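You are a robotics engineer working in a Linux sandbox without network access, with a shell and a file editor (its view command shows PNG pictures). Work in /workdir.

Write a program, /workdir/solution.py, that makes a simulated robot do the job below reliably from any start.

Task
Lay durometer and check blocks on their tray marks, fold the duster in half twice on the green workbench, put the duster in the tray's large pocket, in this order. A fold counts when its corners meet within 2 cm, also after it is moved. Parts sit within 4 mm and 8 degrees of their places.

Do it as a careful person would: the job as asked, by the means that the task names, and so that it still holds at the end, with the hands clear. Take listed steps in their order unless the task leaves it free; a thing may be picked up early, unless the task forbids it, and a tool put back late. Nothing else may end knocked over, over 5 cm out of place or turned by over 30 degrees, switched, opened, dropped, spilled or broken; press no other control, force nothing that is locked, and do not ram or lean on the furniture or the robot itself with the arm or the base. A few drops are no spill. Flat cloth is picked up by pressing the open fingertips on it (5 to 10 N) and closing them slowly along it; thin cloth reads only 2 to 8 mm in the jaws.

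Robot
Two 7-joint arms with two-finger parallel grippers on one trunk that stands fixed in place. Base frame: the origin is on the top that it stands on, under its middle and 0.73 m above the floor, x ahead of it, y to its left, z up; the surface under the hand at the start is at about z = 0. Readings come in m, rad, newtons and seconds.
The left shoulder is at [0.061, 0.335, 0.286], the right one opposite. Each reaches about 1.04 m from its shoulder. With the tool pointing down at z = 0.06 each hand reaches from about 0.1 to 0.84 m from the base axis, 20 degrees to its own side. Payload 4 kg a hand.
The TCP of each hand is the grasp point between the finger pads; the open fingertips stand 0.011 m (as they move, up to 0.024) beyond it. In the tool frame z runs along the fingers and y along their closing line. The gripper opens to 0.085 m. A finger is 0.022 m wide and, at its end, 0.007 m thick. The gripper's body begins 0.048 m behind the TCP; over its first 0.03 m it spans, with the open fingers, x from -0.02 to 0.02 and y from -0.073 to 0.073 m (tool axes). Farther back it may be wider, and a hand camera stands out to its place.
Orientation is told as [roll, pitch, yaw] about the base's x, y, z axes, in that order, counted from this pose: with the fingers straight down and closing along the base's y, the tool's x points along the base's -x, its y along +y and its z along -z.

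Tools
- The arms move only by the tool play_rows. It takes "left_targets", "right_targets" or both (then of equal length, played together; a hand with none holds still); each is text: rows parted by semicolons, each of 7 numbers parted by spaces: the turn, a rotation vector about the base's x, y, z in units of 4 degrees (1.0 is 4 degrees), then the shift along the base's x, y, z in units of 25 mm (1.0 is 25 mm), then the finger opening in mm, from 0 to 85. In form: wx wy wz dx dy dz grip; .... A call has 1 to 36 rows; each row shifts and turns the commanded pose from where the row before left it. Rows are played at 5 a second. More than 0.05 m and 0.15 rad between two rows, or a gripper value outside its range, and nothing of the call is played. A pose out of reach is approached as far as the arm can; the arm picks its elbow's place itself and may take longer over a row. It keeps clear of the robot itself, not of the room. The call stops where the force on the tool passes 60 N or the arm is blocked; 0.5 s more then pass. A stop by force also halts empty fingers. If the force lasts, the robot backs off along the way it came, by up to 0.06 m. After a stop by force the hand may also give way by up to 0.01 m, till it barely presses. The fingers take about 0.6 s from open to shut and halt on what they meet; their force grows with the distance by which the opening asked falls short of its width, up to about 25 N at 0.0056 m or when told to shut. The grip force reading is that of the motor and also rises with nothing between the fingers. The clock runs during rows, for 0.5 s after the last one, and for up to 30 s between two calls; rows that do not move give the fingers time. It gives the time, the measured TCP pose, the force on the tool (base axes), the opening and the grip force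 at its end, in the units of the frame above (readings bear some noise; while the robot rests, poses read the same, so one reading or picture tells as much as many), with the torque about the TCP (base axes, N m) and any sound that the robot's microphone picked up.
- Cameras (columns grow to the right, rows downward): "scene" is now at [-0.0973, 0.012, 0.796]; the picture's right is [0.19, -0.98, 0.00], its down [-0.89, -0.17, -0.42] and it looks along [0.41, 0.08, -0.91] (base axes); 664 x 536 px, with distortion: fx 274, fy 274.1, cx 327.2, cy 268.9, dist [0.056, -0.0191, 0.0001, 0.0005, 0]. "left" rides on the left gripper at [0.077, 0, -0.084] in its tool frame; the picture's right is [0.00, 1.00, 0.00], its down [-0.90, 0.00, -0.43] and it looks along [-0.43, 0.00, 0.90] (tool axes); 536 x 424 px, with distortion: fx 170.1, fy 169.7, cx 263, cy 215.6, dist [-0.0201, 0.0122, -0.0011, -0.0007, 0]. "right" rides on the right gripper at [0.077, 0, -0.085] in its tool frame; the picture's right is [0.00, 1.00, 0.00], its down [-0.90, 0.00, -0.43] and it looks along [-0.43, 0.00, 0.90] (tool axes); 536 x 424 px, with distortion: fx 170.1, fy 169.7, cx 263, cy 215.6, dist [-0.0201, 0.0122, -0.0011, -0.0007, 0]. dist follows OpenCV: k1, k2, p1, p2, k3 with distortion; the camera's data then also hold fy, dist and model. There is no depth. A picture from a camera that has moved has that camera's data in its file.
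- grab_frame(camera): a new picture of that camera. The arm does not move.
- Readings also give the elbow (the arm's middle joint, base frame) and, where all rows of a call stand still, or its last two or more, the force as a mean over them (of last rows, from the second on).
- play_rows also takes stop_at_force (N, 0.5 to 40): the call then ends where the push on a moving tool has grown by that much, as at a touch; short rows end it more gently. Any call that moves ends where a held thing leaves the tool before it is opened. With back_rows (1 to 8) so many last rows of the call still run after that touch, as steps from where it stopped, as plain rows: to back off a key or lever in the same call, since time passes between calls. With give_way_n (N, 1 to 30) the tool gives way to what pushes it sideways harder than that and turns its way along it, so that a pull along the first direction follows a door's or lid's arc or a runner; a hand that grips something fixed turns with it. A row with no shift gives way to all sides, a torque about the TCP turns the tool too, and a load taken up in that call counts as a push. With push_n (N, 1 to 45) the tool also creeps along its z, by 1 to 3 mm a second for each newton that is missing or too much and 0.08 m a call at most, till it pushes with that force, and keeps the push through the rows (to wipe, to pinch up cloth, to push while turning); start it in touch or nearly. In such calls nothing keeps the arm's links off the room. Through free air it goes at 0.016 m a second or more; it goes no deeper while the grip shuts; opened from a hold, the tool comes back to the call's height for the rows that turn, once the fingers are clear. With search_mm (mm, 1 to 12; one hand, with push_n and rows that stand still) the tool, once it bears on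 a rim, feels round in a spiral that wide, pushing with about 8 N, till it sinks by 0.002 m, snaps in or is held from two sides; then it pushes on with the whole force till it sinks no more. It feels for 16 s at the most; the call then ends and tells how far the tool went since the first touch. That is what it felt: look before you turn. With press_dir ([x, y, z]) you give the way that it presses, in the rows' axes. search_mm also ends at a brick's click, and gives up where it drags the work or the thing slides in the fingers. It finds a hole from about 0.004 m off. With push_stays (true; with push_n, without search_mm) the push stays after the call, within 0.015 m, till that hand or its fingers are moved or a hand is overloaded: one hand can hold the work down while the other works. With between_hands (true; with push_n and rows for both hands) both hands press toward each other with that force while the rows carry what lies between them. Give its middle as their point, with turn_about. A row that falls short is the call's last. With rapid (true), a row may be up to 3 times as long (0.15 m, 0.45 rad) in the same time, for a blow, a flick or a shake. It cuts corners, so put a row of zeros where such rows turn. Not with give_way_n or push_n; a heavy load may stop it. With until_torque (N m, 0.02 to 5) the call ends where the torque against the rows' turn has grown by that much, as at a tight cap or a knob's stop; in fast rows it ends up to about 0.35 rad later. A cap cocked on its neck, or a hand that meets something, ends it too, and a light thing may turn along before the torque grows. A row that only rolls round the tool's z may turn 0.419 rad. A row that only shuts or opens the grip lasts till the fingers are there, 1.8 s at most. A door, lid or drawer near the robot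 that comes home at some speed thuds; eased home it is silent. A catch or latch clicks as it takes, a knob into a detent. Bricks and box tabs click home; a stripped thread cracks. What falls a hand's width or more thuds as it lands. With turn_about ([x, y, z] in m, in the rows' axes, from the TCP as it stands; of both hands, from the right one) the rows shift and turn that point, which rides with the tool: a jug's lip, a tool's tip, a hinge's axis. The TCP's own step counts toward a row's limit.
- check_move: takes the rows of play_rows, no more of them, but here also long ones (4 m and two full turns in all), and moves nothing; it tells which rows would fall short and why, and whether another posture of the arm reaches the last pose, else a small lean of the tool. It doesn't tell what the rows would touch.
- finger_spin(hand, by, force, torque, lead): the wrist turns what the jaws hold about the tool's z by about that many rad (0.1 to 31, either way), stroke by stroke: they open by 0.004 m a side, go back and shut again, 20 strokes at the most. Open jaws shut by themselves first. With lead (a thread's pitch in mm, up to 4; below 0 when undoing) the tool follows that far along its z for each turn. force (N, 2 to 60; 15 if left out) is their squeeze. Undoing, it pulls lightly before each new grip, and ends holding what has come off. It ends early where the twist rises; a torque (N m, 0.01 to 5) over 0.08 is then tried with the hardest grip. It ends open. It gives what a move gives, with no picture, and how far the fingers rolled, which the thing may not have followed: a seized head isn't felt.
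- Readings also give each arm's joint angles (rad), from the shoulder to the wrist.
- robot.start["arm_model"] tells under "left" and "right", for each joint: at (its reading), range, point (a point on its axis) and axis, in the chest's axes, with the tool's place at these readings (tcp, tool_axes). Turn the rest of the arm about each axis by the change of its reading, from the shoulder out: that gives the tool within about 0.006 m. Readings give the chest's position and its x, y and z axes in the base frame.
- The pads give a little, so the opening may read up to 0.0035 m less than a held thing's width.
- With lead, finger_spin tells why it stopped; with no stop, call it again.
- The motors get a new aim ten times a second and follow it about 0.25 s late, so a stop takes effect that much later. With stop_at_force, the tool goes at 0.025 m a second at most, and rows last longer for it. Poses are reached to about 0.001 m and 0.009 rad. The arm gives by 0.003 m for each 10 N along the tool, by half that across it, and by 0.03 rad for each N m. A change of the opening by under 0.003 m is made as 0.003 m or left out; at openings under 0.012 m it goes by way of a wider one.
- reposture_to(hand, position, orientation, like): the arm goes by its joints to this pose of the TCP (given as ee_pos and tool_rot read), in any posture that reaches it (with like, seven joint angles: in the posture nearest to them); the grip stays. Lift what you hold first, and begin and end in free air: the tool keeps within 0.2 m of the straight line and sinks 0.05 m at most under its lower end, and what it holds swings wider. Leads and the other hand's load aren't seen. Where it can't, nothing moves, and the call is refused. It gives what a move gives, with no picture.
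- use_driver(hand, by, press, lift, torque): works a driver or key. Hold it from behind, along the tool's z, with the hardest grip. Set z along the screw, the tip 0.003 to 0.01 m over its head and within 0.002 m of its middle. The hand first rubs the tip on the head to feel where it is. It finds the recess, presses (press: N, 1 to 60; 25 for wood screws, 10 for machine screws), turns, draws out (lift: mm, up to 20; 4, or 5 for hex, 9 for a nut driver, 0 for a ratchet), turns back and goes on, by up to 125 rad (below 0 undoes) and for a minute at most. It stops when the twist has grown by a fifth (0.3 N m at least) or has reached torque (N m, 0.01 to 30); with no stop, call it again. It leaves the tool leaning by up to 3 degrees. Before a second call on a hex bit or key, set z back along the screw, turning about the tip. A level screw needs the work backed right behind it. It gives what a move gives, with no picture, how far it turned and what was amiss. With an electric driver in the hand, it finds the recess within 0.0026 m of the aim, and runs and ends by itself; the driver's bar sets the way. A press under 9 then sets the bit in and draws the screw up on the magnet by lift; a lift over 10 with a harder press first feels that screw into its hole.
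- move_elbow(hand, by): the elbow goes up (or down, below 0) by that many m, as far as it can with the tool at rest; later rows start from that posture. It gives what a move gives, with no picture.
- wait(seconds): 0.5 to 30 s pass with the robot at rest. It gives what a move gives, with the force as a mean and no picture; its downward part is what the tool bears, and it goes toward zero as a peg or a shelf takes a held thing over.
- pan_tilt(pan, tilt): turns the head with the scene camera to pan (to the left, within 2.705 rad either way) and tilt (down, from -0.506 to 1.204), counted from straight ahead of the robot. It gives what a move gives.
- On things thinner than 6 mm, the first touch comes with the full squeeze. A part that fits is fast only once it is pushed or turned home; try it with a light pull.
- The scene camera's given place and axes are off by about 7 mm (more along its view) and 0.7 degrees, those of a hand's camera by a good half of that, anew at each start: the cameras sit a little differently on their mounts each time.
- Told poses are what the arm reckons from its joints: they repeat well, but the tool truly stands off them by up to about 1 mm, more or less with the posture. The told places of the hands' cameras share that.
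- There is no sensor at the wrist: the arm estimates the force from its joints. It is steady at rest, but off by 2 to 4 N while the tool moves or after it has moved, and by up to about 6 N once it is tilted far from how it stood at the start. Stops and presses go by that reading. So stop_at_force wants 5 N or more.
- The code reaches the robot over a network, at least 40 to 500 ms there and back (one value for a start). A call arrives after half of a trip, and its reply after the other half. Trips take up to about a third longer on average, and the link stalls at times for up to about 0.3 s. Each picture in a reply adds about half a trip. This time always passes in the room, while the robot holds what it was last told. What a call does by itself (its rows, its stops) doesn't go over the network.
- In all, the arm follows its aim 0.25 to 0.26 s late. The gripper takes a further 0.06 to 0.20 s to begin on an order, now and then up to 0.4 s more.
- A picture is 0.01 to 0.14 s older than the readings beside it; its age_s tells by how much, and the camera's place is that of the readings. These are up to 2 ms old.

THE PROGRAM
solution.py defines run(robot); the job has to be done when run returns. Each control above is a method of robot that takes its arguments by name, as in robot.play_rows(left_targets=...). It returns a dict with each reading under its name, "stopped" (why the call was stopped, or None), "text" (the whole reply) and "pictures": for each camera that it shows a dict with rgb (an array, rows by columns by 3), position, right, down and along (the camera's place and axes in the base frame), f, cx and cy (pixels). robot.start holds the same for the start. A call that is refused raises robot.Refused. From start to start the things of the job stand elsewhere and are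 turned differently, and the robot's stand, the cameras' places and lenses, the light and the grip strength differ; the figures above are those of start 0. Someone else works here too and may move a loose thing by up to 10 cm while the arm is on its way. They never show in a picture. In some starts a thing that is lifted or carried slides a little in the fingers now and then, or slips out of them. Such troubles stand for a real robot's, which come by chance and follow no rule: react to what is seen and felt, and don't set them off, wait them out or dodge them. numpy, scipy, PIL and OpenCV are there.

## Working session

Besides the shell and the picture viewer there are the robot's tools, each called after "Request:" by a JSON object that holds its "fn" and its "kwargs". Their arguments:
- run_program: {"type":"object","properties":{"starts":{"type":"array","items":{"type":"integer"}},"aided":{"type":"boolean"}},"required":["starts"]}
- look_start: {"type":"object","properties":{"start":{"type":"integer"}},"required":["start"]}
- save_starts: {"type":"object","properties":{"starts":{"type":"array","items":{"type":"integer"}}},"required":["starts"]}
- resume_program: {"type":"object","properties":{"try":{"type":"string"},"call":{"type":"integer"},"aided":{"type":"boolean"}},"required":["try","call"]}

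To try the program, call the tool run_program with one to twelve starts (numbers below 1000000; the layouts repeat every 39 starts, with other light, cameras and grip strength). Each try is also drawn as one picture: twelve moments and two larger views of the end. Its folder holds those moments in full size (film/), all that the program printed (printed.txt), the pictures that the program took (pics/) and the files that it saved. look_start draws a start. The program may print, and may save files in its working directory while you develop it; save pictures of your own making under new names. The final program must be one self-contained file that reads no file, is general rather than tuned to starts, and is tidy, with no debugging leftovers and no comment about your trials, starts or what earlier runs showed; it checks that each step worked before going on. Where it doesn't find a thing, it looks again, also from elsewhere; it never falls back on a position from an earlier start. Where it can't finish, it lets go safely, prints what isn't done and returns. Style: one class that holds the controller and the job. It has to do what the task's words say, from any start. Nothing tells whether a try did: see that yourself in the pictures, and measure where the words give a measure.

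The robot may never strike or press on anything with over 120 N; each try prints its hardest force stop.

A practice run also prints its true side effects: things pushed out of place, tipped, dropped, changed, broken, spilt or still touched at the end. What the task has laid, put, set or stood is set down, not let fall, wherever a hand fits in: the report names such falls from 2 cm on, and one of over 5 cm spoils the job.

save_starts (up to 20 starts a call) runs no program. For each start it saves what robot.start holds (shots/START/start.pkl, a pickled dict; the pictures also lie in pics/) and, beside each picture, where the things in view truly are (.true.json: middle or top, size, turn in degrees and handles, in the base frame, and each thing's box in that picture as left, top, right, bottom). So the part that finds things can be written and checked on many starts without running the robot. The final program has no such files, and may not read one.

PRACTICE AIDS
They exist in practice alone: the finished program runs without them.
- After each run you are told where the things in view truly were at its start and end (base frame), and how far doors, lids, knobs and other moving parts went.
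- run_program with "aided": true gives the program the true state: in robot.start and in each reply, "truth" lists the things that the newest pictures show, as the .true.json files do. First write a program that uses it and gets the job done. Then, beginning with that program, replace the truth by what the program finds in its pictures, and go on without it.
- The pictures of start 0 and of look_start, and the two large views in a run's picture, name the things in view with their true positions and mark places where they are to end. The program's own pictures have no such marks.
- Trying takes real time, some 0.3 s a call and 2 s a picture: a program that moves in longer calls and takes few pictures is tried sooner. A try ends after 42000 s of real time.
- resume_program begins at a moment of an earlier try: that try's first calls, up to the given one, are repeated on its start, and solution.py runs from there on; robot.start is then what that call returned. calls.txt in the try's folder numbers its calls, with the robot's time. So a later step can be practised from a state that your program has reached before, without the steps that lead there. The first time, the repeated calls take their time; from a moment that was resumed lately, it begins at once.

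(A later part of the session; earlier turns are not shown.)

View /workdir/v/a.png

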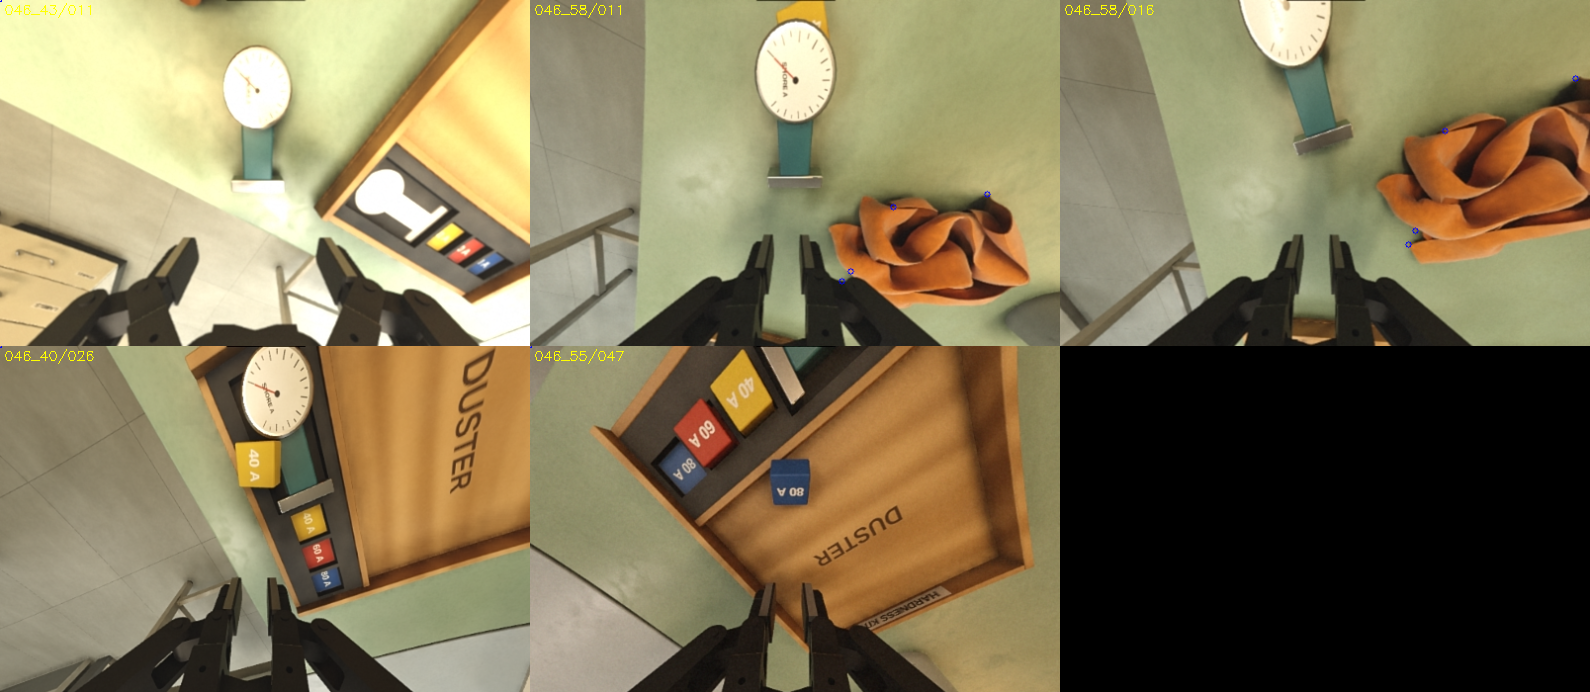

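```bash
cd /workdir; wc -l src/*.py; cat src/a_head.py src/c_motion.py
```

```text
  302 src/a_head.py
  160 src/c_motion.py
  291 src/d_vision.py
  311 src/e_parts.py
  183 src/f_cloth.py
  144 src/g_unfold.py
  118 src/h_clamp.py
   96 src/h_fold.py
   33 src/i_job.py
 1638 total
import math
from collections import namedtuple

import cv2
import numpy as np
from scipy.optimize import least_squares
from scipy.spatial.transform import Rotation

PI = math.pi
HANDS = ("left", "right")
DOWN = np.diag([-1.0, 1.0, -1.0])
UP = np.array([0.0, 0.0, 1.0])
LEVEL = np.zeros(2)

# The robot
SHOULDER = {"left": np.array([0.061, 0.335, 0.286]), "right": np.array([0.061, -0.335, 0.286])}
POSTS = np.array([[0.0, 0.0], [0.061, 0.335], [0.061, -0.335]])
UPPER_ARM, FOREARM, TOOL = 0.421, 0.314, 0.31
FINGERTIP = np.array([0.011, 0.007])
CAMERA_OFFSET = 0.077
CRUISE, CARRY, STEEPEST = 0.11, 0.042, 0.87
PARKING = {"left": np.array([0.42, 0.44, 0.22]), "right": np.array([0.33, -0.60, 0.22])}

# The parts. Their own x runs along the label or from the dial to the foot; the jaws close across it.
# A block that has tumbled falls onto its next face once it is tipped by a certain angle.
Shape = namedtuple("Shape", "length width height grip_along grip_height radius tipping")
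BLOCK = Shape(0.030, 0.030, 0.020, 0.0, 0.0095, 0.022, 0.0)
ON_SIDE, UPSIDE_DOWN = BLOCK._replace(length=0.020, height=0.030, tipping=0.87), BLOCK._replace(tipping=1.25)
SHAPES = {"durometer": Shape(0.103, 0.026, 0.024, 0.011, 0.004, 0.057, 0.0), "yellow": BLOCK, "red": BLOCK, "blue": BLOCK}
BLOCKS = ("yellow", "red", "blue")
DIAL_RADIUS, DIAL_OFFSET = 0.023, 0.0265

# The tray. Its x runs along the row of marks and its y from the marks to the pocket.
TRAY_HALF = np.array([0.125, 0.155])
POCKET_FLOOR, RECESS_FLOOR, FOAM, RIM = 0.008, 0.011, 0.017, 0.03
MARKS = {"durometer": (-0.055, -0.107), "yellow": (0.020, -0.107), "red": (0.0585, -0.107), "blue": (0.097, -0.107)}
POCKET, POCKET_HALF = np.array([0.0, 0.043]), np.array([0.117, 0.104])

# The duster. It is held by a pleat, which the jaws gather from an opening (mm): NIP at a corner, TOP for the upper
# of two layers and PLEAT along a fold. Fingers that wipe it stand AJAR, since shut ones would catch it.
SIDE = 0.33
AJAR, TOP, NIP, PLEAT = 16.0, 40.0, 52.0, 59.0
OVERHANG, CLEARANCE, BITE = 0.036, 0.022, 0.02
SLANT, SPLAY = 1.05, 0.1
SENSE = {"left": 1, "right": -1}

# Ranges of hue, saturation and value in pictures balanced so that the bench has BENCH_RGB.
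BENCH_RGB = np.array([0.53, 0.59, 0.43])
COLOURS = {
    "green": ((62, 115), (0.13, 0.50), (0.20, 2.0)),
    "orange": ((17, 37), (0.62, 1.0), (0.12, 2.0)),
    "yellow": ((40, 60), (0.55, 1.0), (0.22, 2.0)),
    "red": ((-15, 18), (0.50, 1.0), (0.12, 2.0)),
    "blue": ((190, 240), (0.25, 1.0), (0.10, 2.0)),
    "teal": ((124, 190), (0.15, 1.0), (0.10, 0.6)),
    "white": ((-60, 300), (0.0, 0.33), (0.55, 2.0)),
    "dark": ((-60, 300), (0.0, 1.0), (0.0, 0.40)),
}

View = namedtuple("View", "rgb place axes lens")
Plan = namedtuple("Plan", "grid rgb hsv seen step")
Place = namedtuple("Place", "point angle base shape", defaults=[None])
Grasp = namedtuple("Grasp", "hand yaw pitch width final")
Hold = namedtuple("Hold", "hand name shape width pitch offset turn")
Corner = namedtuple("Corner", "tip inward angle blunt")
Pinch = namedtuple("Pinch", "anchor outward yaw opening")
Clamp = namedtuple("Clamp", "y span excess")
Sheet = namedtuple("Sheet", "edge middle half angle corners")


def wrap(angle, period=2 * PI):
    return (angle + period / 2) % period - period / 2


def unit(vector):
    vector = np.asarray(vector, float)
    return vector / max(np.linalg.norm(vector), 1e-9)


def distance(a, b):
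    return np.linalg.norm(np.asarray(a)[..., :2] - np.asarray(b)[..., :2], axis=-1)


def heading(vector):
    return math.atan2(vector[1], vector[0])


def towards(angle):
    return np.array([math.cos(angle), math.sin(angle)])


def normal(vector):
    return np.array([-vector[1], vector[0]])


def frame(angle):
    """Rows: the two level axes of something that is turned by this angle."""
    return np.array([towards(angle), normal(towards(angle))])


def at(point, z):
    return np.array([point[0], point[1], z])


def outside(points, corners):
    """About how far the points lie outside the convex hull of the corners; below 0 inside."""
    corners = np.asarray(corners)
    hull = corners[cv2.convexHull(corners.astype(np.float32), returnPoints=False)[:, 0]]
    sides = np.roll(hull, -1, axis=0) - hull
    normals = np.stack([sides[:, 1], -sides[:, 0]], 1) / np.maximum(np.linalg.norm(sides, axis=1), 1e-9)[:, None]
    return (np.asarray(points)[..., :2] @ normals.T - (hull * normals).sum(1)).max(-1)


def rectangle(centre, half, angle):
    return centre + (np.array([[1, 1], [-1, 1], [-1, -1], [1, -1]]) * half) @ frame(angle)


def tip_depth(opening):
    """How far the fingertips stand beyond the TCP at this opening (mm)."""
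    return 0.024 - 0.013 * (opening / 85.0) ** 2.3


def attitude(yaw, tilt):
    """Tool axes for a turn about the vertical followed by a lean (a level rotation vector)."""
    return (Rotation.from_rotvec([tilt[0], tilt[1], 0]) * Rotation.from_rotvec([0, 0, yaw])).as_matrix() @ DOWN


def way(position=None, yaw=None, grip=None, tilt=None):
    """A waypoint. What is left out stays as it is; the lean is then the least that reaches."""
    return position, yaw, grip, tilt


def project(view, points):
    """The pixels at which points of the base frame appear."""
    local = (points - view.place) @ view.axes.T
    depth = np.maximum(local[..., 2], 1e-3)
    x, y = np.clip(local[..., 0] / depth, -2.5, 2.5), np.clip(local[..., 1] / depth, -2.5, 2.5)
    fx, fy, cx, cy, k1, k2, p1, p2, k3 = view.lens
    r2 = x * x + y * y
    radial = 1 + r2 * (k1 + r2 * (k2 + r2 * k3))
    pixels = np.stack([fx * (x * radial + 2 * p1 * x * y + p2 * (r2 + 2 * x * x)) + cx,
                       fy * (y * radial + 2 * p2 * x * y + p1 * (r2 + 2 * y * y)) + cy], -1)
    return np.where((r2 < 3.6)[..., None], pixels, -1.0)


def along_ray(view, points, z_from, z_to):
    """Where the lines of sight through points at one height pass another height."""
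    return view.place[:2] + (points - view.place[:2]) * (view.place[2] - z_to) / (view.place[2] - z_from)


def plan_view(view, centre, half, z, step):
    """The picture redrawn as a map of the level plane at height z."""
    half = np.broadcast_to(half, 2)
    xs, ys = (centre[k] + np.arange(-half[k], half[k], step) for k in (0, 1))
    grid = np.stack(np.meshgrid(xs, ys, indexing="ij"), -1)
    pixels = project(view, np.dstack([grid, np.full(grid.shape[:2], z)])).astype(np.float32)
    rgb = cv2.remap(view.rgb, pixels, None, cv2.INTER_LINEAR)
    hsv = cv2.cvtColor(rgb, cv2.COLOR_RGB2HSV)
    hsv[..., 0] = (hsv[..., 0] + 60) % 360 - 60
    seen = ((pixels > 1) & (pixels < np.array(view.rgb.shape[1::-1]) - 2)).all(-1)
    return Plan(grid, rgb, hsv, seen, step)


def coloured(plan, *colours):
    mask = np.zeros_like(plan.seen)
    for colour in colours:
        low, high = np.array(COLOURS[colour]).T
        mask |= ((plan.hsv >= low) & (plan.hsv <= high)).all(-1)
    return mask & plan.seen


def grown(plan, mask, by):
    """The mask widened by a length, or narrowed if that is below 0."""
    size = 2 * max(1, round(abs(by) / plan.step)) + 1
    kernel = cv2.getStructuringElement(cv2.MORPH_ELLIPSE, (size, size))
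    return (cv2.dilate if by > 0 else cv2.erode)(mask.astype(np.uint8), kernel) > 0


def opened(plan, mask, by):
    return grown(plan, grown(plan, mask, -by), by)


def closed(plan, mask, by):
    return grown(plan, grown(plan, mask, by), -by)


def patches(plan, mask, least, most=np.inf):
    """The connected patches of a mask whose area lies between the limits, holes filled, largest first."""
    contours = cv2.findContours(mask.astype(np.uint8), cv2.RETR_EXTERNAL, cv2.CHAIN_APPROX_NONE)[0]
    areas = [(cv2.contourArea(contour) + len(contour) / 2) * plan.step ** 2 for contour in contours]
    return [cv2.drawContours(np.zeros(mask.shape, np.uint8), contours, int(k), 1, -1) > 0
            for k in np.argsort(areas)[::-1] if least <= areas[k] <= most]


def contour(plan, patch):
    """The points along the patch's edge, in order."""
    longest = max(cv2.findContours(patch.astype(np.uint8), cv2.RETR_EXTERNAL, cv2.CHAIN_APPROX_NONE)[0], key=len)
    return plan.grid[longest[:, 0, 1], longest[:, 0, 0]]


def rim(plan, patch):
    return patch & ~grown(plan, patch, -plan.step)


def share_around(plan, patch, mask, near=0.003, far=0.010):
    """Which share of the patch's surroundings the mask covers."""
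    return mask[grown(plan, patch, far) & ~grown(plan, patch, near)].mean()


def main_axis(points, weights=None):
    return np.linalg.eigh(np.cov(points.T, aweights=weights))[1][:, 1]


def share(edge):
    """Which share of the spread duster's area an outline encloses."""
    return cv2.contourArea(edge.astype(np.float32)) / SIDE ** 2


def sheet_of(edge):
    """The rectangle that fits an outline best. Its corners run from far left by near left to far right."""
    middle, sides, degrees = cv2.minAreaRect(edge.astype(np.float32))
    quarters = round(degrees / 90)
    fit = least_squares(lambda x: outside(edge, rectangle(x[:2], x[2:4], x[4])),
                        [*middle, *np.roll(sides, quarters) / 2, math.radians(degrees - 90 * quarters)],
                        x_scale=[1, 1, 1, 1, 6], loss="cauchy", f_scale=0.002).x
    return framed(edge, fit[:2], fit[2:4], fit[4])


def framed(edge, middle, half, angle):
    return Sheet(edge, middle, half, angle, [Corner(tip, towards(angle + (2 * k - 3) * PI / 4), PI / 2, distance(edge, tip).min())
                                             for k, tip in enumerate(rectangle(middle, half, angle))])


def full_size(sheet):
    """The square that a nearly spread duster should fill, going by the better of its far corners."""
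    k, half = 0 if sheet.corners[0].blunt < sheet.corners[3].blunt else 3, np.maximum(sheet.half, SIDE / 2 - 0.004)
    return framed(sheet.edge, sheet.corners[k].tip - rectangle(LEVEL, half, sheet.angle)[k], half, sheet.angle)


def corner_of(edge, guess, inward, reach=0.06):
    """The corner of an outline near the guess, with the angle of its flanks and how far the tip falls short of their crossing."""
    near = np.flatnonzero(distance(edge, guess) < reach)
    if len(near) == 0:
        return None
    for _ in range(3):
        index = near[(edge[near] @ inward).argmin()]
        flanks = []
        for sense in (1, -1):
            run = np.roll(edge, -index, axis=0)[::sense]
            lengths = np.maximum.accumulate(distance(run, edge[index]))
            flank = run[(lengths > 0.022) & (lengths < 0.075)]
            if len(flank) < 5:
                return None
            axis = main_axis(flank)
            flanks.append((flank.mean(0), axis * np.sign(axis @ (flank.mean(0) - edge[index]))))
        (first, along_first), (second, along_second) = flanks
        inward = unit(along_first + along_second)
    tip = edge[near[edge[near] @ inward < edge[index] @ inward + 0.002]].mean(0)
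    tip += inward * ((edge[index] - tip) @ inward)
    crossing = first + along_first * np.linalg.lstsq(np.array([along_first, -along_second]).T, second - first, rcond=None)[0][0]
    return Corner(tip, inward, math.acos(np.clip(along_first @ along_second, -1, 1)), distance(tip, crossing))


def sharp_corners(edge):
    """The square and pointed corners of an outline."""
    polygon = cv2.approxPolyDP(edge.astype(np.float32), 0.006, True)[:, 0]
    corners = []
    for before, point, after in zip(np.roll(polygon, 1, axis=0), polygon, np.roll(polygon, -1, axis=0)):
        inward = unit(unit(before - point) + unit(after - point))
        corner = corner_of(edge, point, inward, 0.02) if inward @ (edge.mean(0) - point) > 0 else None
        if corner and is_sharp(corner, 2.0) and all(distance(corner.tip, other.tip) > 0.03 for other in corners):
            corners.append(corner)
    return corners


def is_sharp(corner, slack=1.0):
    return abs(corner.angle - PI / 2) < 0.2 * slack and corner.blunt < 0.007 * slack


def straight_sides(edge):
    """Pairs of corners with a straight edge between them, of which one is pointed, and that edge's length."""
    steps, sides = np.arange(0.01, SIDE, 0.01), []
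    for corner in sharp_corners(edge):
        for sense in (1, -1):
            flank = towards(heading(corner.inward) + sense * corner.angle / 2)
            for reach in (0.14, 0.22):
                flank = unit(edge[distance(edge, corner.tip + reach * flank).argmin()] - corner.tip)
            gaps = distance((corner.tip + steps[:, None] * flank)[:, None], edge).min(1)
            length = steps[np.argmax(np.append(gaps[:-1] > 0.012, True))]
            inward, end = towards(heading(flank) - sense * 3 * PI / 4), corner.tip + SIDE * flank
            tip = edge[distance(edge, end).argmin()]
            sides.append((corner, Corner(tip, inward, PI / 2, distance(tip, end)), length))
    return sides


class Setback(Exception):
    """A step did not work out as it should."""


TROUBLES = (Setback, ValueError, IndexError, cv2.error)


class Job:
    def __init__(self, robot):
        self.robot = robot
        self.state = dict(robot.start)
        self.grip = {hand: min(85.0, 1000 * robot.start[hand + "_width"]) for hand in HANDS}
        self.aim = {}
        self.mounts = {camera: np.zeros(6) for camera in robot.start["pictures"]}
        self.gains = {camera: self.balance(camera, picture) for camera, picture in robot.start["pictures"].items()}
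        self.calibrated = set()
        self.bench = self.far_edge = self.tray = self.heap = self.sight = self.hold = None
        self.places, self.finger_side = {}, {}

    # ------------------------------------------------------------------ arms

    def position(self, hand):
        return np.array(self.state[hand + "_ee_pos"])

    def width(self, hand):
        return self.state[hand + "_width"]

    def azimuth(self, hand, point):
        return heading(np.asarray(point)[:2] - SHOULDER[hand][:2])

    def radius(self, hand, point):
        return distance(point, SHOULDER[hand])

    def pose(self, hand):
        """Position, yaw and lean. The yaw is unwrapped so that it follows the last joint."""
        turn = Rotation.from_euler("xyz", self.state[hand + "_tool_rot"]).as_matrix()
        tilt = unit(np.cross(UP, turn[:, 2])) * math.acos(min(1.0, turn[2, 2]))
        yaw = heading((Rotation.from_rotvec(-tilt).as_matrix() @ turn)[:, 0])
        position = self.position(hand)
        azimuth = self.azimuth(hand, position)
        forearm = heading(position + TOOL * turn[:, 2] - self.state[hand + "_elbow"])
        roll = self.state[hand + "_joint angles"][6]
        guess = PI + azimuth + wrap(forearm - azimuth) + (-roll if hand == "left" else roll)
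        guess = self.aim[hand][3] if hand in self.aim and turn[2, 2] < 0.9 else guess
        return np.array([*position, guess + wrap(yaw - guess), tilt[0], tilt[1]])

    def easy_yaw(self, hand, point):
        """The yaw at which the last joint is in the middle of its range."""
        return self.azimuth(hand, point) + PI + (-0.35 if hand == "left" else 0.35)

    def yaw_for(self, hand, point, yaw, period=PI):
        """Of the equivalent yaws, one well within the wrist's range and near the present one."""
        easy, now = self.easy_yaw(hand, point), self.pose(hand)[3]
        choices = [yaw + k * period for k in range(-8, 9)]
        return min(choices, key=lambda y: abs(y - now) + 20 * max(0.0, abs(y - easy) - 2.15))

    def strain(self, hand, position, tilt):
        """How far the wrist is outside the range that the arm reaches with ease, 0 inside."""
        along = attitude(0.0, tilt)[:, 2]
        wrist = np.asarray(position) - TOOL * along - SHOULDER[hand]
        level, span = math.hypot(wrist[0], wrist[1]), np.linalg.norm(wrist)
        bend = (span ** 2 + FOREARM ** 2 - UPPER_ARM ** 2) / (2 * span * FOREARM)
        slope = math.atan2(wrist[2], level) - math.acos(np.clip(bend, -1, 1))
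        forearm = at(unit(wrist[:2]) * math.cos(slope), math.sin(slope))
        kink = math.acos(np.clip(forearm @ along, -1, 1))
        return max(0.0, 0.262 - span, span - 0.70, 0.2 * (kink - 1.85))

    def lean(self, hand, position, axis=None):
        """The least lean about the given level axis (else away from the shoulder) that reaches."""
        if axis is None:
            axis = -normal(towards(self.azimuth(hand, position)))
        tilts = [sign * angle * axis for angle in np.arange(0, 1.0, 0.02) for sign in (1, -1)]
        strains = []
        for tilt in tilts:
            strains.append(self.strain(hand, position[:3], tilt))
            if strains[-1] == 0:
                break
        return tilts[int(np.argmin(strains))]

    def move(self, paths, step=0.045, turn=0.135, hold=0, pressing=False, **options):
        """Takes the hands through their waypoints together. True if they came to the last ones.

        A hand that presses on something lags its aim, so its rows count from that aim.
        """
        paths = {hand: path if isinstance(path, list) else [path] for hand, path in paths.items()}
        aim = {hand: self.aim[hand] if pressing else self.pose(hand) for hand in paths}
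        rows = {hand: [] for hand in paths}
        for k in range(max(len(path) for path in paths.values())):
            goals, count = {}, 1
            for hand, path in paths.items():
                goal = aim[hand].copy()
                if k < len(path):
                    position, yaw, grip, tilt = path[k]
                    goal[:3] = goal[:3] if position is None else position
                    goal[3] = goal[3] if yaw is None else yaw
                    if tilt is not None or position is not None:
                        goal[4:] = self.lean(hand, goal) if tilt is None else tilt
                    self.grip[hand] = self.grip[hand] if grip is None else grip
                goals[hand], change = goal, goal - aim[hand]
                length = step[k] if isinstance(step, list) else step
                count = max(count, math.ceil(np.linalg.norm(change[:3]) / length),
                            math.ceil(np.linalg.norm(change[3:]) / turn))
            for hand, goal in goals.items():
                poses = np.linspace(aim[hand], goal, count + 1)
                for a, b in zip(poses, poses[1:]):
                    spin = Rotation.from_matrix(attitude(b[3], b[4:]) @ attitude(a[3], a[4:]).T).as_rotvec()
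                    rows[hand].append([*np.degrees(spin) / 4, *(b[:3] - a[:3]) / 0.025, self.grip[hand]])
                aim[hand] = goal
        for hand in rows:
            rows[hand] += [[0] * 6 + [self.grip[hand]]] * hold
        self.aim.update(aim)
        return self.play(rows, **options) and all(self.arrived(hand) for hand in paths)

    def play(self, rows, **options):
        for first in range(0, len(next(iter(rows.values()))), 36):
            targets = {hand + "_targets": ";".join(" ".join("%.4f" % v for v in row) for row in part[first:first + 36])
                       for hand, part in rows.items()}
            self.state.update(self.robot.play_rows(**targets, **options))
            if self.state["stopped"]:
                return False
        return True

    def arrived(self, hand):
        miss = self.pose(hand) - self.aim[hand]
        return np.linalg.norm(miss[:3]) < 0.008 and np.abs(miss[3:]).max() < 0.06

    def line(self, hand, start, goal, yaw_from, yaw_to):
        """Positions and yaws along a straight line, on which the last joint turns evenly."""
        points = np.linspace(start, goal, math.ceil(distance(start, goal) / 0.09) + 2)[:, :3]
        twists = np.linspace(yaw_from - self.easy_yaw(hand, start), yaw_to - self.easy_yaw(hand, goal), len(points))
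        return [(point, self.easy_yaw(hand, point) + twist) for point, twist in zip(points, twists)][1:]

    def travel(self, goals):
        """Takes empty hands to their waypoints, above everything that lies on the bench."""
        paths = {}
        for hand, (position, yaw, grip, tilt) in goals.items():
            now = self.pose(hand)
            floor = CRUISE if distance(now, position) > 0.12 else min(CRUISE, position[2])
            start, end = at(now, max(now[2], floor)), at(position, max(position[2], floor))
            stations = self.line(hand, start, end, now[3], now[3] if yaw is None else yaw)[:-1]
            paths[hand] = [way(start, tilt=now[4:])] * int(start[2] > now[2] + 0.035)
            paths[hand] += [way(point, turn, grip) for point, turn in stations] + [way(position, yaw, grip, tilt)]
        arrived = not paths or self.move(paths, step=0.049, turn=0.145, hold=1)
        for hand in paths:
            if self.position(hand)[2] > 0.2:
                self.raise_elbow(hand)
        return arrived

    def raise_elbow(self, hand):
        """Restores the usual posture, elbow above the line to the hand, if the arm has drifted from it."""
        joints, position = self.state[hand + "_joint angles"], self.position(hand)
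        if joints[1] < -0.2 or abs(joints[2]) > 1.1:
            azimuth = self.azimuth(hand, position)
            roll = (self.pose(hand)[3] - PI - azimuth) * (-1 if hand == "left" else 1)
            try:
                self.state.update(self.robot.reposture_to(hand=hand, position=position.tolist(), orientation=self.state[hand + "_tool_rot"],
                                                          like=[-azimuth, 0.4, 0.0, joints[3], 0.0, 1.0, roll]))
            except self.robot.Refused as refusal:
                print("the %s arm keeps its posture: %s" % (hand, refusal))

    def twist(self, hand):
        return self.pose(hand)[3] - self.easy_yaw(hand, self.position(hand))

    def parking(self, *hands):
        """Waypoints out of the way, for those of the hands that are not there yet."""
        return {hand: way(PARKING[hand], self.easy_yaw(hand, PARKING[hand]) + np.clip(self.twist(hand), -1.5, 1.5))
                for hand in hands if np.linalg.norm(self.position(hand) - PARKING[hand]) > 0.02}
```

```bash
cd /workdir; cat src/d_vision.py
```

```text
    # --------------------------------------------------------------- cameras

    def view(self, camera, picture, gain=1.0):
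        """A picture with its camera's pose, corrected by what is known of the mount."""
        axes = Rotation.from_matrix([picture["right"], picture["down"], picture["along"]])
        mount = self.mounts[camera]
        lens = [picture["f"], picture.get("fy", picture["f"]), picture["cx"], picture["cy"], *picture.get("dist", [0] * 5)]
        return View((picture["rgb"] * (gain / 255)).astype(np.float32), picture["position"] + axes.inv().apply(mount[:3]),
                    (Rotation.from_rotvec(mount[3:]) * axes).as_matrix(), lens)

    def look(self, camera):
        return self.view(camera, self.robot.grab_frame(camera=camera)["pictures"][camera], self.gains[camera])

    def balance(self, camera, picture):
        """The gains that give the bench its standard colour in this camera."""
        plan = plan_view(self.view(camera, picture), (0.3, 0.0), (0.2, 0.4), 0.0, 0.005)
        red, green, blue = np.moveaxis(plan.rgb, -1, 0)
        return BENCH_RGB / np.median(plan.rgb[(green > 0.93 * red) & (green > 1.12 * blue) & (green > 0.2)], axis=0)

    def viewpoint(self, hand, point, z, yaw=None, ahead=CAMERA_OFFSET):
        """A waypoint at height z from which the point lies so far beside the tool's axis, on the camera's side."""
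        now, axis, options = self.pose(hand)[3], -normal(towards(self.azimuth(hand, point))), []
        for turn in self.easy_yaw(hand, point) + np.linspace(-2.2, 2.2, 15) if yaw is None else [yaw]:
            for lean in sorted(np.arange(-0.7, 0.71, 0.1), key=abs):
                axes = attitude(turn, lean * axis)
                beside = at(point, 0.0) - ahead * axes[:, 0]
                position = beside + axes[:, 2] * (z - beside[2]) / axes[2, 2]
                strain = self.strain(hand, position, lean * axis)
                options.append((100 * strain + abs(lean) + 0.1 * abs(turn - now), way(position, turn, None, lean * axis)))
                if strain == 0:
                    break
        return min(options, key=lambda option: option[0])[1]

    def look_at(self, hand, point, z, yaw=None, ahead=CAMERA_OFFSET):
        """Takes a picture of the point with one hand, while the other makes room."""
        other = HANDS[hand == "left"]
        self.travel({hand: self.viewpoint(hand, point, z, yaw, ahead), **self.parking(other)})
        return self.look(hand)

    def calibrate(self, hand, point, z):
        """Finds how the hand's camera sits on its mount, from labels at height z seen from several sides."""
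        easy, sightings = self.easy_yaw(hand, point), []
        stations = [(-1.9, 0.02, 0.10), (-0.9, 0.11, 0.08), (0.0, 0.02, 0.14), (0.9, 0.077, 0.08), (1.9, 0.05, 0.10)]
        for turn, ahead, height in stations[::1 if self.pose(hand)[3] < easy else -1]:
            view = self.look_at(hand, point, height, easy + turn, ahead)
            for colour in BLOCKS:
                label = self.label(view, colour, point, z, 0.055)
                if label is not None:
                    sightings.append((colour, view, view.axes @ (at(label, z) - view.place)))

        def misses(mount):
            hits = {}
            for colour, view, ray in sightings:
                place = view.place + view.axes.T @ mount[:3]
                ray = view.axes.T @ Rotation.from_rotvec(mount[3:]).inv().apply(ray)
                hits.setdefault(colour, []).append(place[:2] + ray[:2] * (z - place[2]) / ray[2])
            return np.concatenate([(hit - np.mean(hit, axis=0)).ravel() for hit in hits.values()])

        if len(sightings) >= 4:
            doubt = np.array([0.003] * 3 + [0.005] * 3)
            fit = least_squares(lambda x: np.append(misses(x * doubt) / 0.0003, x), np.zeros(6), loss="soft_l1", f_scale=2)
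            if np.median(np.abs(misses(fit.x * doubt))) < 0.0005:
                self.mounts[hand] += fit.x * doubt
                self.calibrated.add(hand)

    # ------------------------------------------------ finding parts and marks

    def spots(self, view, colour, near, z, reach):
        """The patches of a colour about a block's size, nearest first: each one's map, its outline and the ink of its lettering."""
        plan = plan_view(view, near, reach + 0.03, z, 0.001)
        found = patches(plan, closed(plan, opened(plan, coloured(plan, colour), 0.001), 0.005), 0.0003, 0.003)
        for patch in sorted(found, key=lambda patch: distance(plan.grid[patch].mean(0), near)):
            middle = plan.grid[patch].mean(0)
            fine = plan_view(view, middle, 0.04, z, 0.0004)
            body = coloured(fine, colour) & (outside(fine.grid, plan.grid[patch]) < 0.003)
            body = opened(fine, body, 0.0005)
            if distance(middle, near) > reach or body.sum() < 1000:
                continue
            depth = -outside(fine.grid, fine.grid[rim(fine, body)])
            ground = np.median(fine.rgb[body], axis=0)
            pale = fine.rgb[..., ground.argmin()] / (fine.rgb[..., ground.argmax()] + 0.03)
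            pale = (pale - np.median(pale[body])) * (depth > 0.0015)
            peak = np.percentile(pale[depth > 0.0015], 96)
            ink = np.clip(pale - 0.5 * peak, 0, peak / 2) if peak > 0.18 else None
            yield fine, fine.grid[rim(fine, depth > 0) & grown(fine, body, 0.001)], ink

    def lettered(self, view, colour, near, z, reach):
        return next((spot for spot in self.spots(view, colour, near, z, reach) if spot[2] is not None), None)

    def lettering(self, plan, ink):
        """The middle of a line of lettering and the line's direction."""
        points, weights = plan.grid[ink > 0], ink[ink > 0]
        inside = np.ones(len(points), bool)
        for _ in range(3):
            middle, axis = np.average(points[inside], axis=0, weights=weights[inside]), main_axis(points[inside], weights[inside])
            inside = (np.abs((points - middle) @ frame(heading(axis)).T) < (0.016, 0.007)).all(1)
        return middle, heading(axis)

    def label(self, view, colour, near, z, reach):
        found = self.lettered(view, colour, near, z, reach)
        return self.lettering(found[0], found[2])[0] if found else None

    def fit_box(self, view, edge, z, guess):
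        """The place of a box whose outline, mapped at height z, matches this one best, and by how much it misses."""
        def misses(x):
            corners = rectangle(x[:2], np.array(guess.shape[:2]) / 2, x[2])
            corners = [along_ray(view, corners, guess.base + height, z) for height in (0.0, guess.shape.height)]
            return np.append(outside(edge, np.vstack(corners)) - x[3], 3 * x[3])

        fit = least_squares(misses, [*guess.point, guess.angle, 0.0], x_scale=[1, 1, 50, 1], loss="cauchy", f_scale=0.0004)
        return guess._replace(point=fit.x[:2], angle=fit.x[2]), np.median(np.abs(fit.fun)), abs(fit.x[3])

    def square(self, view, colour, near, base, shape, reach):
        """The place of a check block or of its mark, from its outline and lettering."""
        top = base + shape.height
        found = self.lettered(view, colour, near, top, reach)
        if found is None:
            return None
        plan, edge, ink = found
        guess = Place(*self.lettering(plan, ink), base, shape)
        (point, angle, _, _), miss, _ = self.fit_box(view, edge, top, guess)
        if miss > 0.001 or distance(point, guess.point) > 0.005:
            return None
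        # In a label such as "40 A" the space lies just past the middle.
        along, across = np.moveaxis((plan.grid - point) @ frame(angle).T, -1, 0)
        before, after = (ink[(np.abs(along - place) < 0.0015) & (np.abs(across) < 0.007)].sum() for place in (-0.0023, 0.0023))
        return Place(point, angle if before > after else wrap(angle + PI), base, shape)

    def tumbled(self, view, colour, near, reach):
        """The place of a block that shows no lettering on top. Its angle is the one next to that of the place nearby."""
        z = near.base + BLOCK.height
        for _, edge, _ in self.spots(view, colour, near.point, z, reach):
            fits = [self.fit_box(view, edge, z, Place(edge.mean(0), angle, near.base, shape))
                    for shape, count in ((ON_SIDE, 4), (UPSIDE_DOWN, 2)) for angle in np.arange(count) * PI / 4]
            place, miss, excess = min(fits, key=lambda fit: fit[1] + fit[2] / 4)
            if miss < 0.001 and excess < 0.0025:
                return place._replace(angle=near.angle + wrap(place.angle - near.angle, PI if place.shape is ON_SIDE else PI / 2))
        return None

    def disc(self, view, centre, z):
        """The middle of a pale disc of the dial's size about here, if there is one."""
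        spokes = np.array([towards(angle) for angle in np.linspace(0, 2 * PI, 90, endpoint=False)])
        radii = DIAL_RADIUS + np.arange(-0.003, 0.003, 0.0001)
        for _ in range(2):
            points = centre + spokes[:, None] * radii[:, None]
            pixels = project(view, np.dstack([points, np.full(points.shape[:2], z)])).astype(np.float32)
            pale = cv2.remap(view.rgb, pixels, None, cv2.INTER_CUBIC).min(-1)
            edge = points[np.arange(len(spokes)), 5 + (pale[:, :-10] - pale[:, 10:]).argmax(1)]
            fit = least_squares(lambda x: distance(edge, x) - x[2], [*centre, DIAL_RADIUS], loss="cauchy", f_scale=0.0002)
            centre = fit.x[:2]
        return centre if np.mean(np.abs(fit.fun) < 0.0005) > 0.55 else None

    def durometer(self, view, near, base, reach):
        """The durometer's place, from its dial and its neck."""
        top = base + SHAPES["durometer"].height
        plan = plan_view(view, near, reach + 0.08, top, 0.001)
        radii = np.hypot(*np.mgrid[-28:29, -28:29]) * plan.step
        face, ring = (radii < DIAL_RADIUS - 0.001) * 1.0, (np.abs(radii - DIAL_RADIUS - 0.003) < 0.002) * 1.0
        dial_like = cv2.filter2D(plan.rgb.min(-1), -1, face / face.sum() - ring / ring.sum())
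        dial_like[distance(plan.grid, near) > reach + DIAL_OFFSET] = 0
        for _ in range(6):
            guess = plan.grid.reshape(-1, 2)[dial_like.argmax()]
            dial = self.disc(view, guess, top)
            axis = None if dial is None else self.neck(view, dial, base)
            if axis is not None:
                return Place(dial + DIAL_OFFSET * axis, heading(axis), base, SHAPES["durometer"])
            dial_like[distance(plan.grid, guess) < 0.015] = 0
        return None

    def neck(self, view, dial, base):
        """The direction in which a teal neck leaves the dial. Its side shows too, so it is mapped at half its height."""
        plan = plan_view(view, dial, 0.07, base + 0.013, 0.001)
        ring = (np.abs(distance(plan.grid, dial) - 0.048) < 0.016) & plan.seen
        red, green, blue = plan.rgb[ring].T
        teal = np.clip((2 * green + blue - 3 * red) / (green + 0.1), -0.2, 0.4) - 0.4 * coloured(plan, "blue")[ring]
        axes, contrasts = np.array([towards(angle) for angle in np.arange(0, 2 * PI, 0.04)]), []
        for axis in axes:
            along, across = ((plan.grid[ring] - dial) @ np.array([axis, normal(axis)]).T).T
            bands = [teal[(np.abs(along - 0.046) < 0.011) & (np.abs(across - place) < half)]
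                     for place, half in ((0.0, 0.013), (-0.021, 0.005), (0.021, 0.005))]
            means = [band.sum() / max(len(band), 1) for band in bands]
            contrasts.append(means[0] - max(means[1:]) if means[0] > 0.03 else 0.0)
        best = np.argmax(contrasts)
        weights = np.clip(np.array(contrasts) - 0.6 * contrasts[best], 0, None) * (axes @ axes[best] > 0.9)
        return unit(weights @ axes) if contrasts[best] > 0.07 else None

    def keyhole(self, view, near, reach):
        """The place of the durometer's mark, from the disc and neck of its pale outline."""
        plan = plan_view(view, near, reach + 0.06, RECESS_FLOOR, 0.0007)
        for patch in patches(plan, coloured(plan, "white"), 0.0018, 0.004):
            depth = cv2.distanceTransform(patch.astype(np.uint8), cv2.DIST_L2, 5) * plan.step
            if abs(depth.max() - DIAL_RADIUS) > 0.003 or share_around(plan, patch, coloured(plan, "dark")) < 0.6:
                continue
            disc = self.disc(view, plan.grid.reshape(-1, 2)[depth.argmax()], RECESS_FLOOR)
            neck = [] if disc is None else plan.grid[patch & (np.abs(distance(plan.grid, disc) - 0.036) < 0.008)]
            if len(neck) > 300:
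                axis = unit(neck.mean(0) - disc)
                return Place(disc + DIAL_OFFSET * axis, heading(axis), RECESS_FLOOR)
        return None

    def part(self, view, name, near, reach=0.12):
        if name == "durometer":
            return self.durometer(view, near.point, near.base, reach)
        upright = self.square(view, name, near.point, near.base, BLOCK, reach)
        reach = distance(upright.point, near.point) - 0.02 if upright else reach
        return reach > 0 and self.tumbled(view, name, near, reach) or upright

    def mark(self, view, name, near, reach=0.12):
        if name == "durometer":
            return self.keyhole(view, near, reach)
        return self.square(view, name, near, RECESS_FLOOR, BLOCK._replace(height=0.0), reach)

    # ------------------------------------------------------------- overview

    def overview(self, view, z=0.01):
        return plan_view(view, (0.3, 0.0), (0.5, 0.85), z, 0.003)

    def bench_top(self, plan):
        red, green, blue = np.moveaxis(cv2.blur(plan.rgb, (3, 3)), -1, 0)
        return grown(plan, (green - red > 0.036) & (green - blue > 0.1) & (green > 0.42), -0.009)

    def find_bench(self, view):
        plan = self.overview(view, 0.0)
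        points = plan.grid[np.any(patches(plan, self.bench_top(plan), 0.015), axis=0)]
        self.bench = rectangle((points.min(0) + points.max(0)) / 2, np.ptp(points, axis=0) / 2 + 0.012, 0.0)

    def find_far_edge(self, views):
        """How far ahead the bench ends, which the hands' cameras see better than the head's."""
        ends = []
        for view in views:
            plan = plan_view(view, (self.bench[:, 0].max(), self.bench[:, 1].mean()), (0.1, 0.45), 0.0, 0.003)
            for patch in patches(plan, self.bench_top(plan), 0.002):
                ends += list(np.where(patch, plan.grid[..., 0], 0).max(0)[patch.any(0)])
        self.far_edge = np.median(ends) if ends else self.bench[:, 0].max() - 0.02

    def find_heap(self, view):
        """The outline of the duster, wherever it lies on the bench outside the tray."""
        plan = self.overview(view)
        cloth = coloured(plan, "orange") & (outside(plan.grid, self.bench) < 0.02)
        if self.tray:
            cloth &= outside(plan.grid, self.tray_outline()) > 0.015
        found = patches(plan, opened(plan, cloth, 0.003), 0.005)
        if found:
            self.heap = cv2.convexHull(plan.grid[found[0]].astype(np.float32))[:, 0].astype(float)
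        return bool(found)

    def find_tray(self, view):
        """Finds the tray by its three coloured marks, which lie in a row on the dark foam."""
        plan = self.overview(view, RECESS_FLOOR)
        on_bench = outside(plan.grid, self.bench) < 0.02
        spots = [[plan.grid[patch].mean(0) for patch in patches(plan, coloured(plan, colour) & on_bench, 0.00008, 0.002)]
                 for colour in BLOCKS]
        span = distance(MARKS["yellow"], MARKS["blue"])
        rows = [(abs(distance(first, last) - span) + distance((first + last) / 2, middle), middle, last - first)
                for first in spots[0] for middle in spots[1] for last in spots[2]]
        if not rows or min(row[0] for row in rows) > 0.016:
            return False
        _, middle, axis = min(rows, key=lambda row: row[0])
        self.note_mark("red", Place(middle, heading(axis), RECESS_FLOOR))
        return True

    def note_mark(self, name, mark):
        self.tray = Place(mark.point - MARKS[name] @ frame(mark.angle), mark.angle, 0.0)

    def in_tray(self, point):
        return self.tray.point + point @ frame(self.tray.angle)

    def tray_outline(self):
        return rectangle(self.tray.point, TRAY_HALF, self.tray.angle)

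    def pocket_outline(self):
        return rectangle(self.in_tray(POCKET), POCKET_HALF, self.tray.angle)

    def support(self, point):
        """The height of what lies under a point: the bench, the pocket's floor or the foam with its recesses."""
        if outside(point, self.tray_outline()) > 0:
            return 0.0
        return POCKET_FLOOR if outside(point, self.pocket_outline()) < 0 else FOAM

    def candidates(self, view, name):
        """Where the part may lie, the likeliest place first."""
        plan = self.overview(view)
        mask = coloured(plan, name) if name in BLOCKS else coloured(plan, "teal") & ~grown(plan, coloured(plan, "blue"), 0.009)
        mask &= outside(plan.grid, self.bench) < 0.01
        green, found = coloured(plan, "green"), []
        for patch in patches(plan, mask, 0.0001, 0.004):
            point, area = plan.grid[patch].mean(0), patch.sum() * plan.step ** 2
            if distance(point, self.in_tray(MARKS[name])) > 0.025:
                found.append((min(area / 0.0007, 1.0) * (0.15 + share_around(plan, patch, green, 0.006, 0.015)), point))
        return [point for score, point in sorted(found, key=lambda entry: -entry[0]) if score > 0.08]
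```

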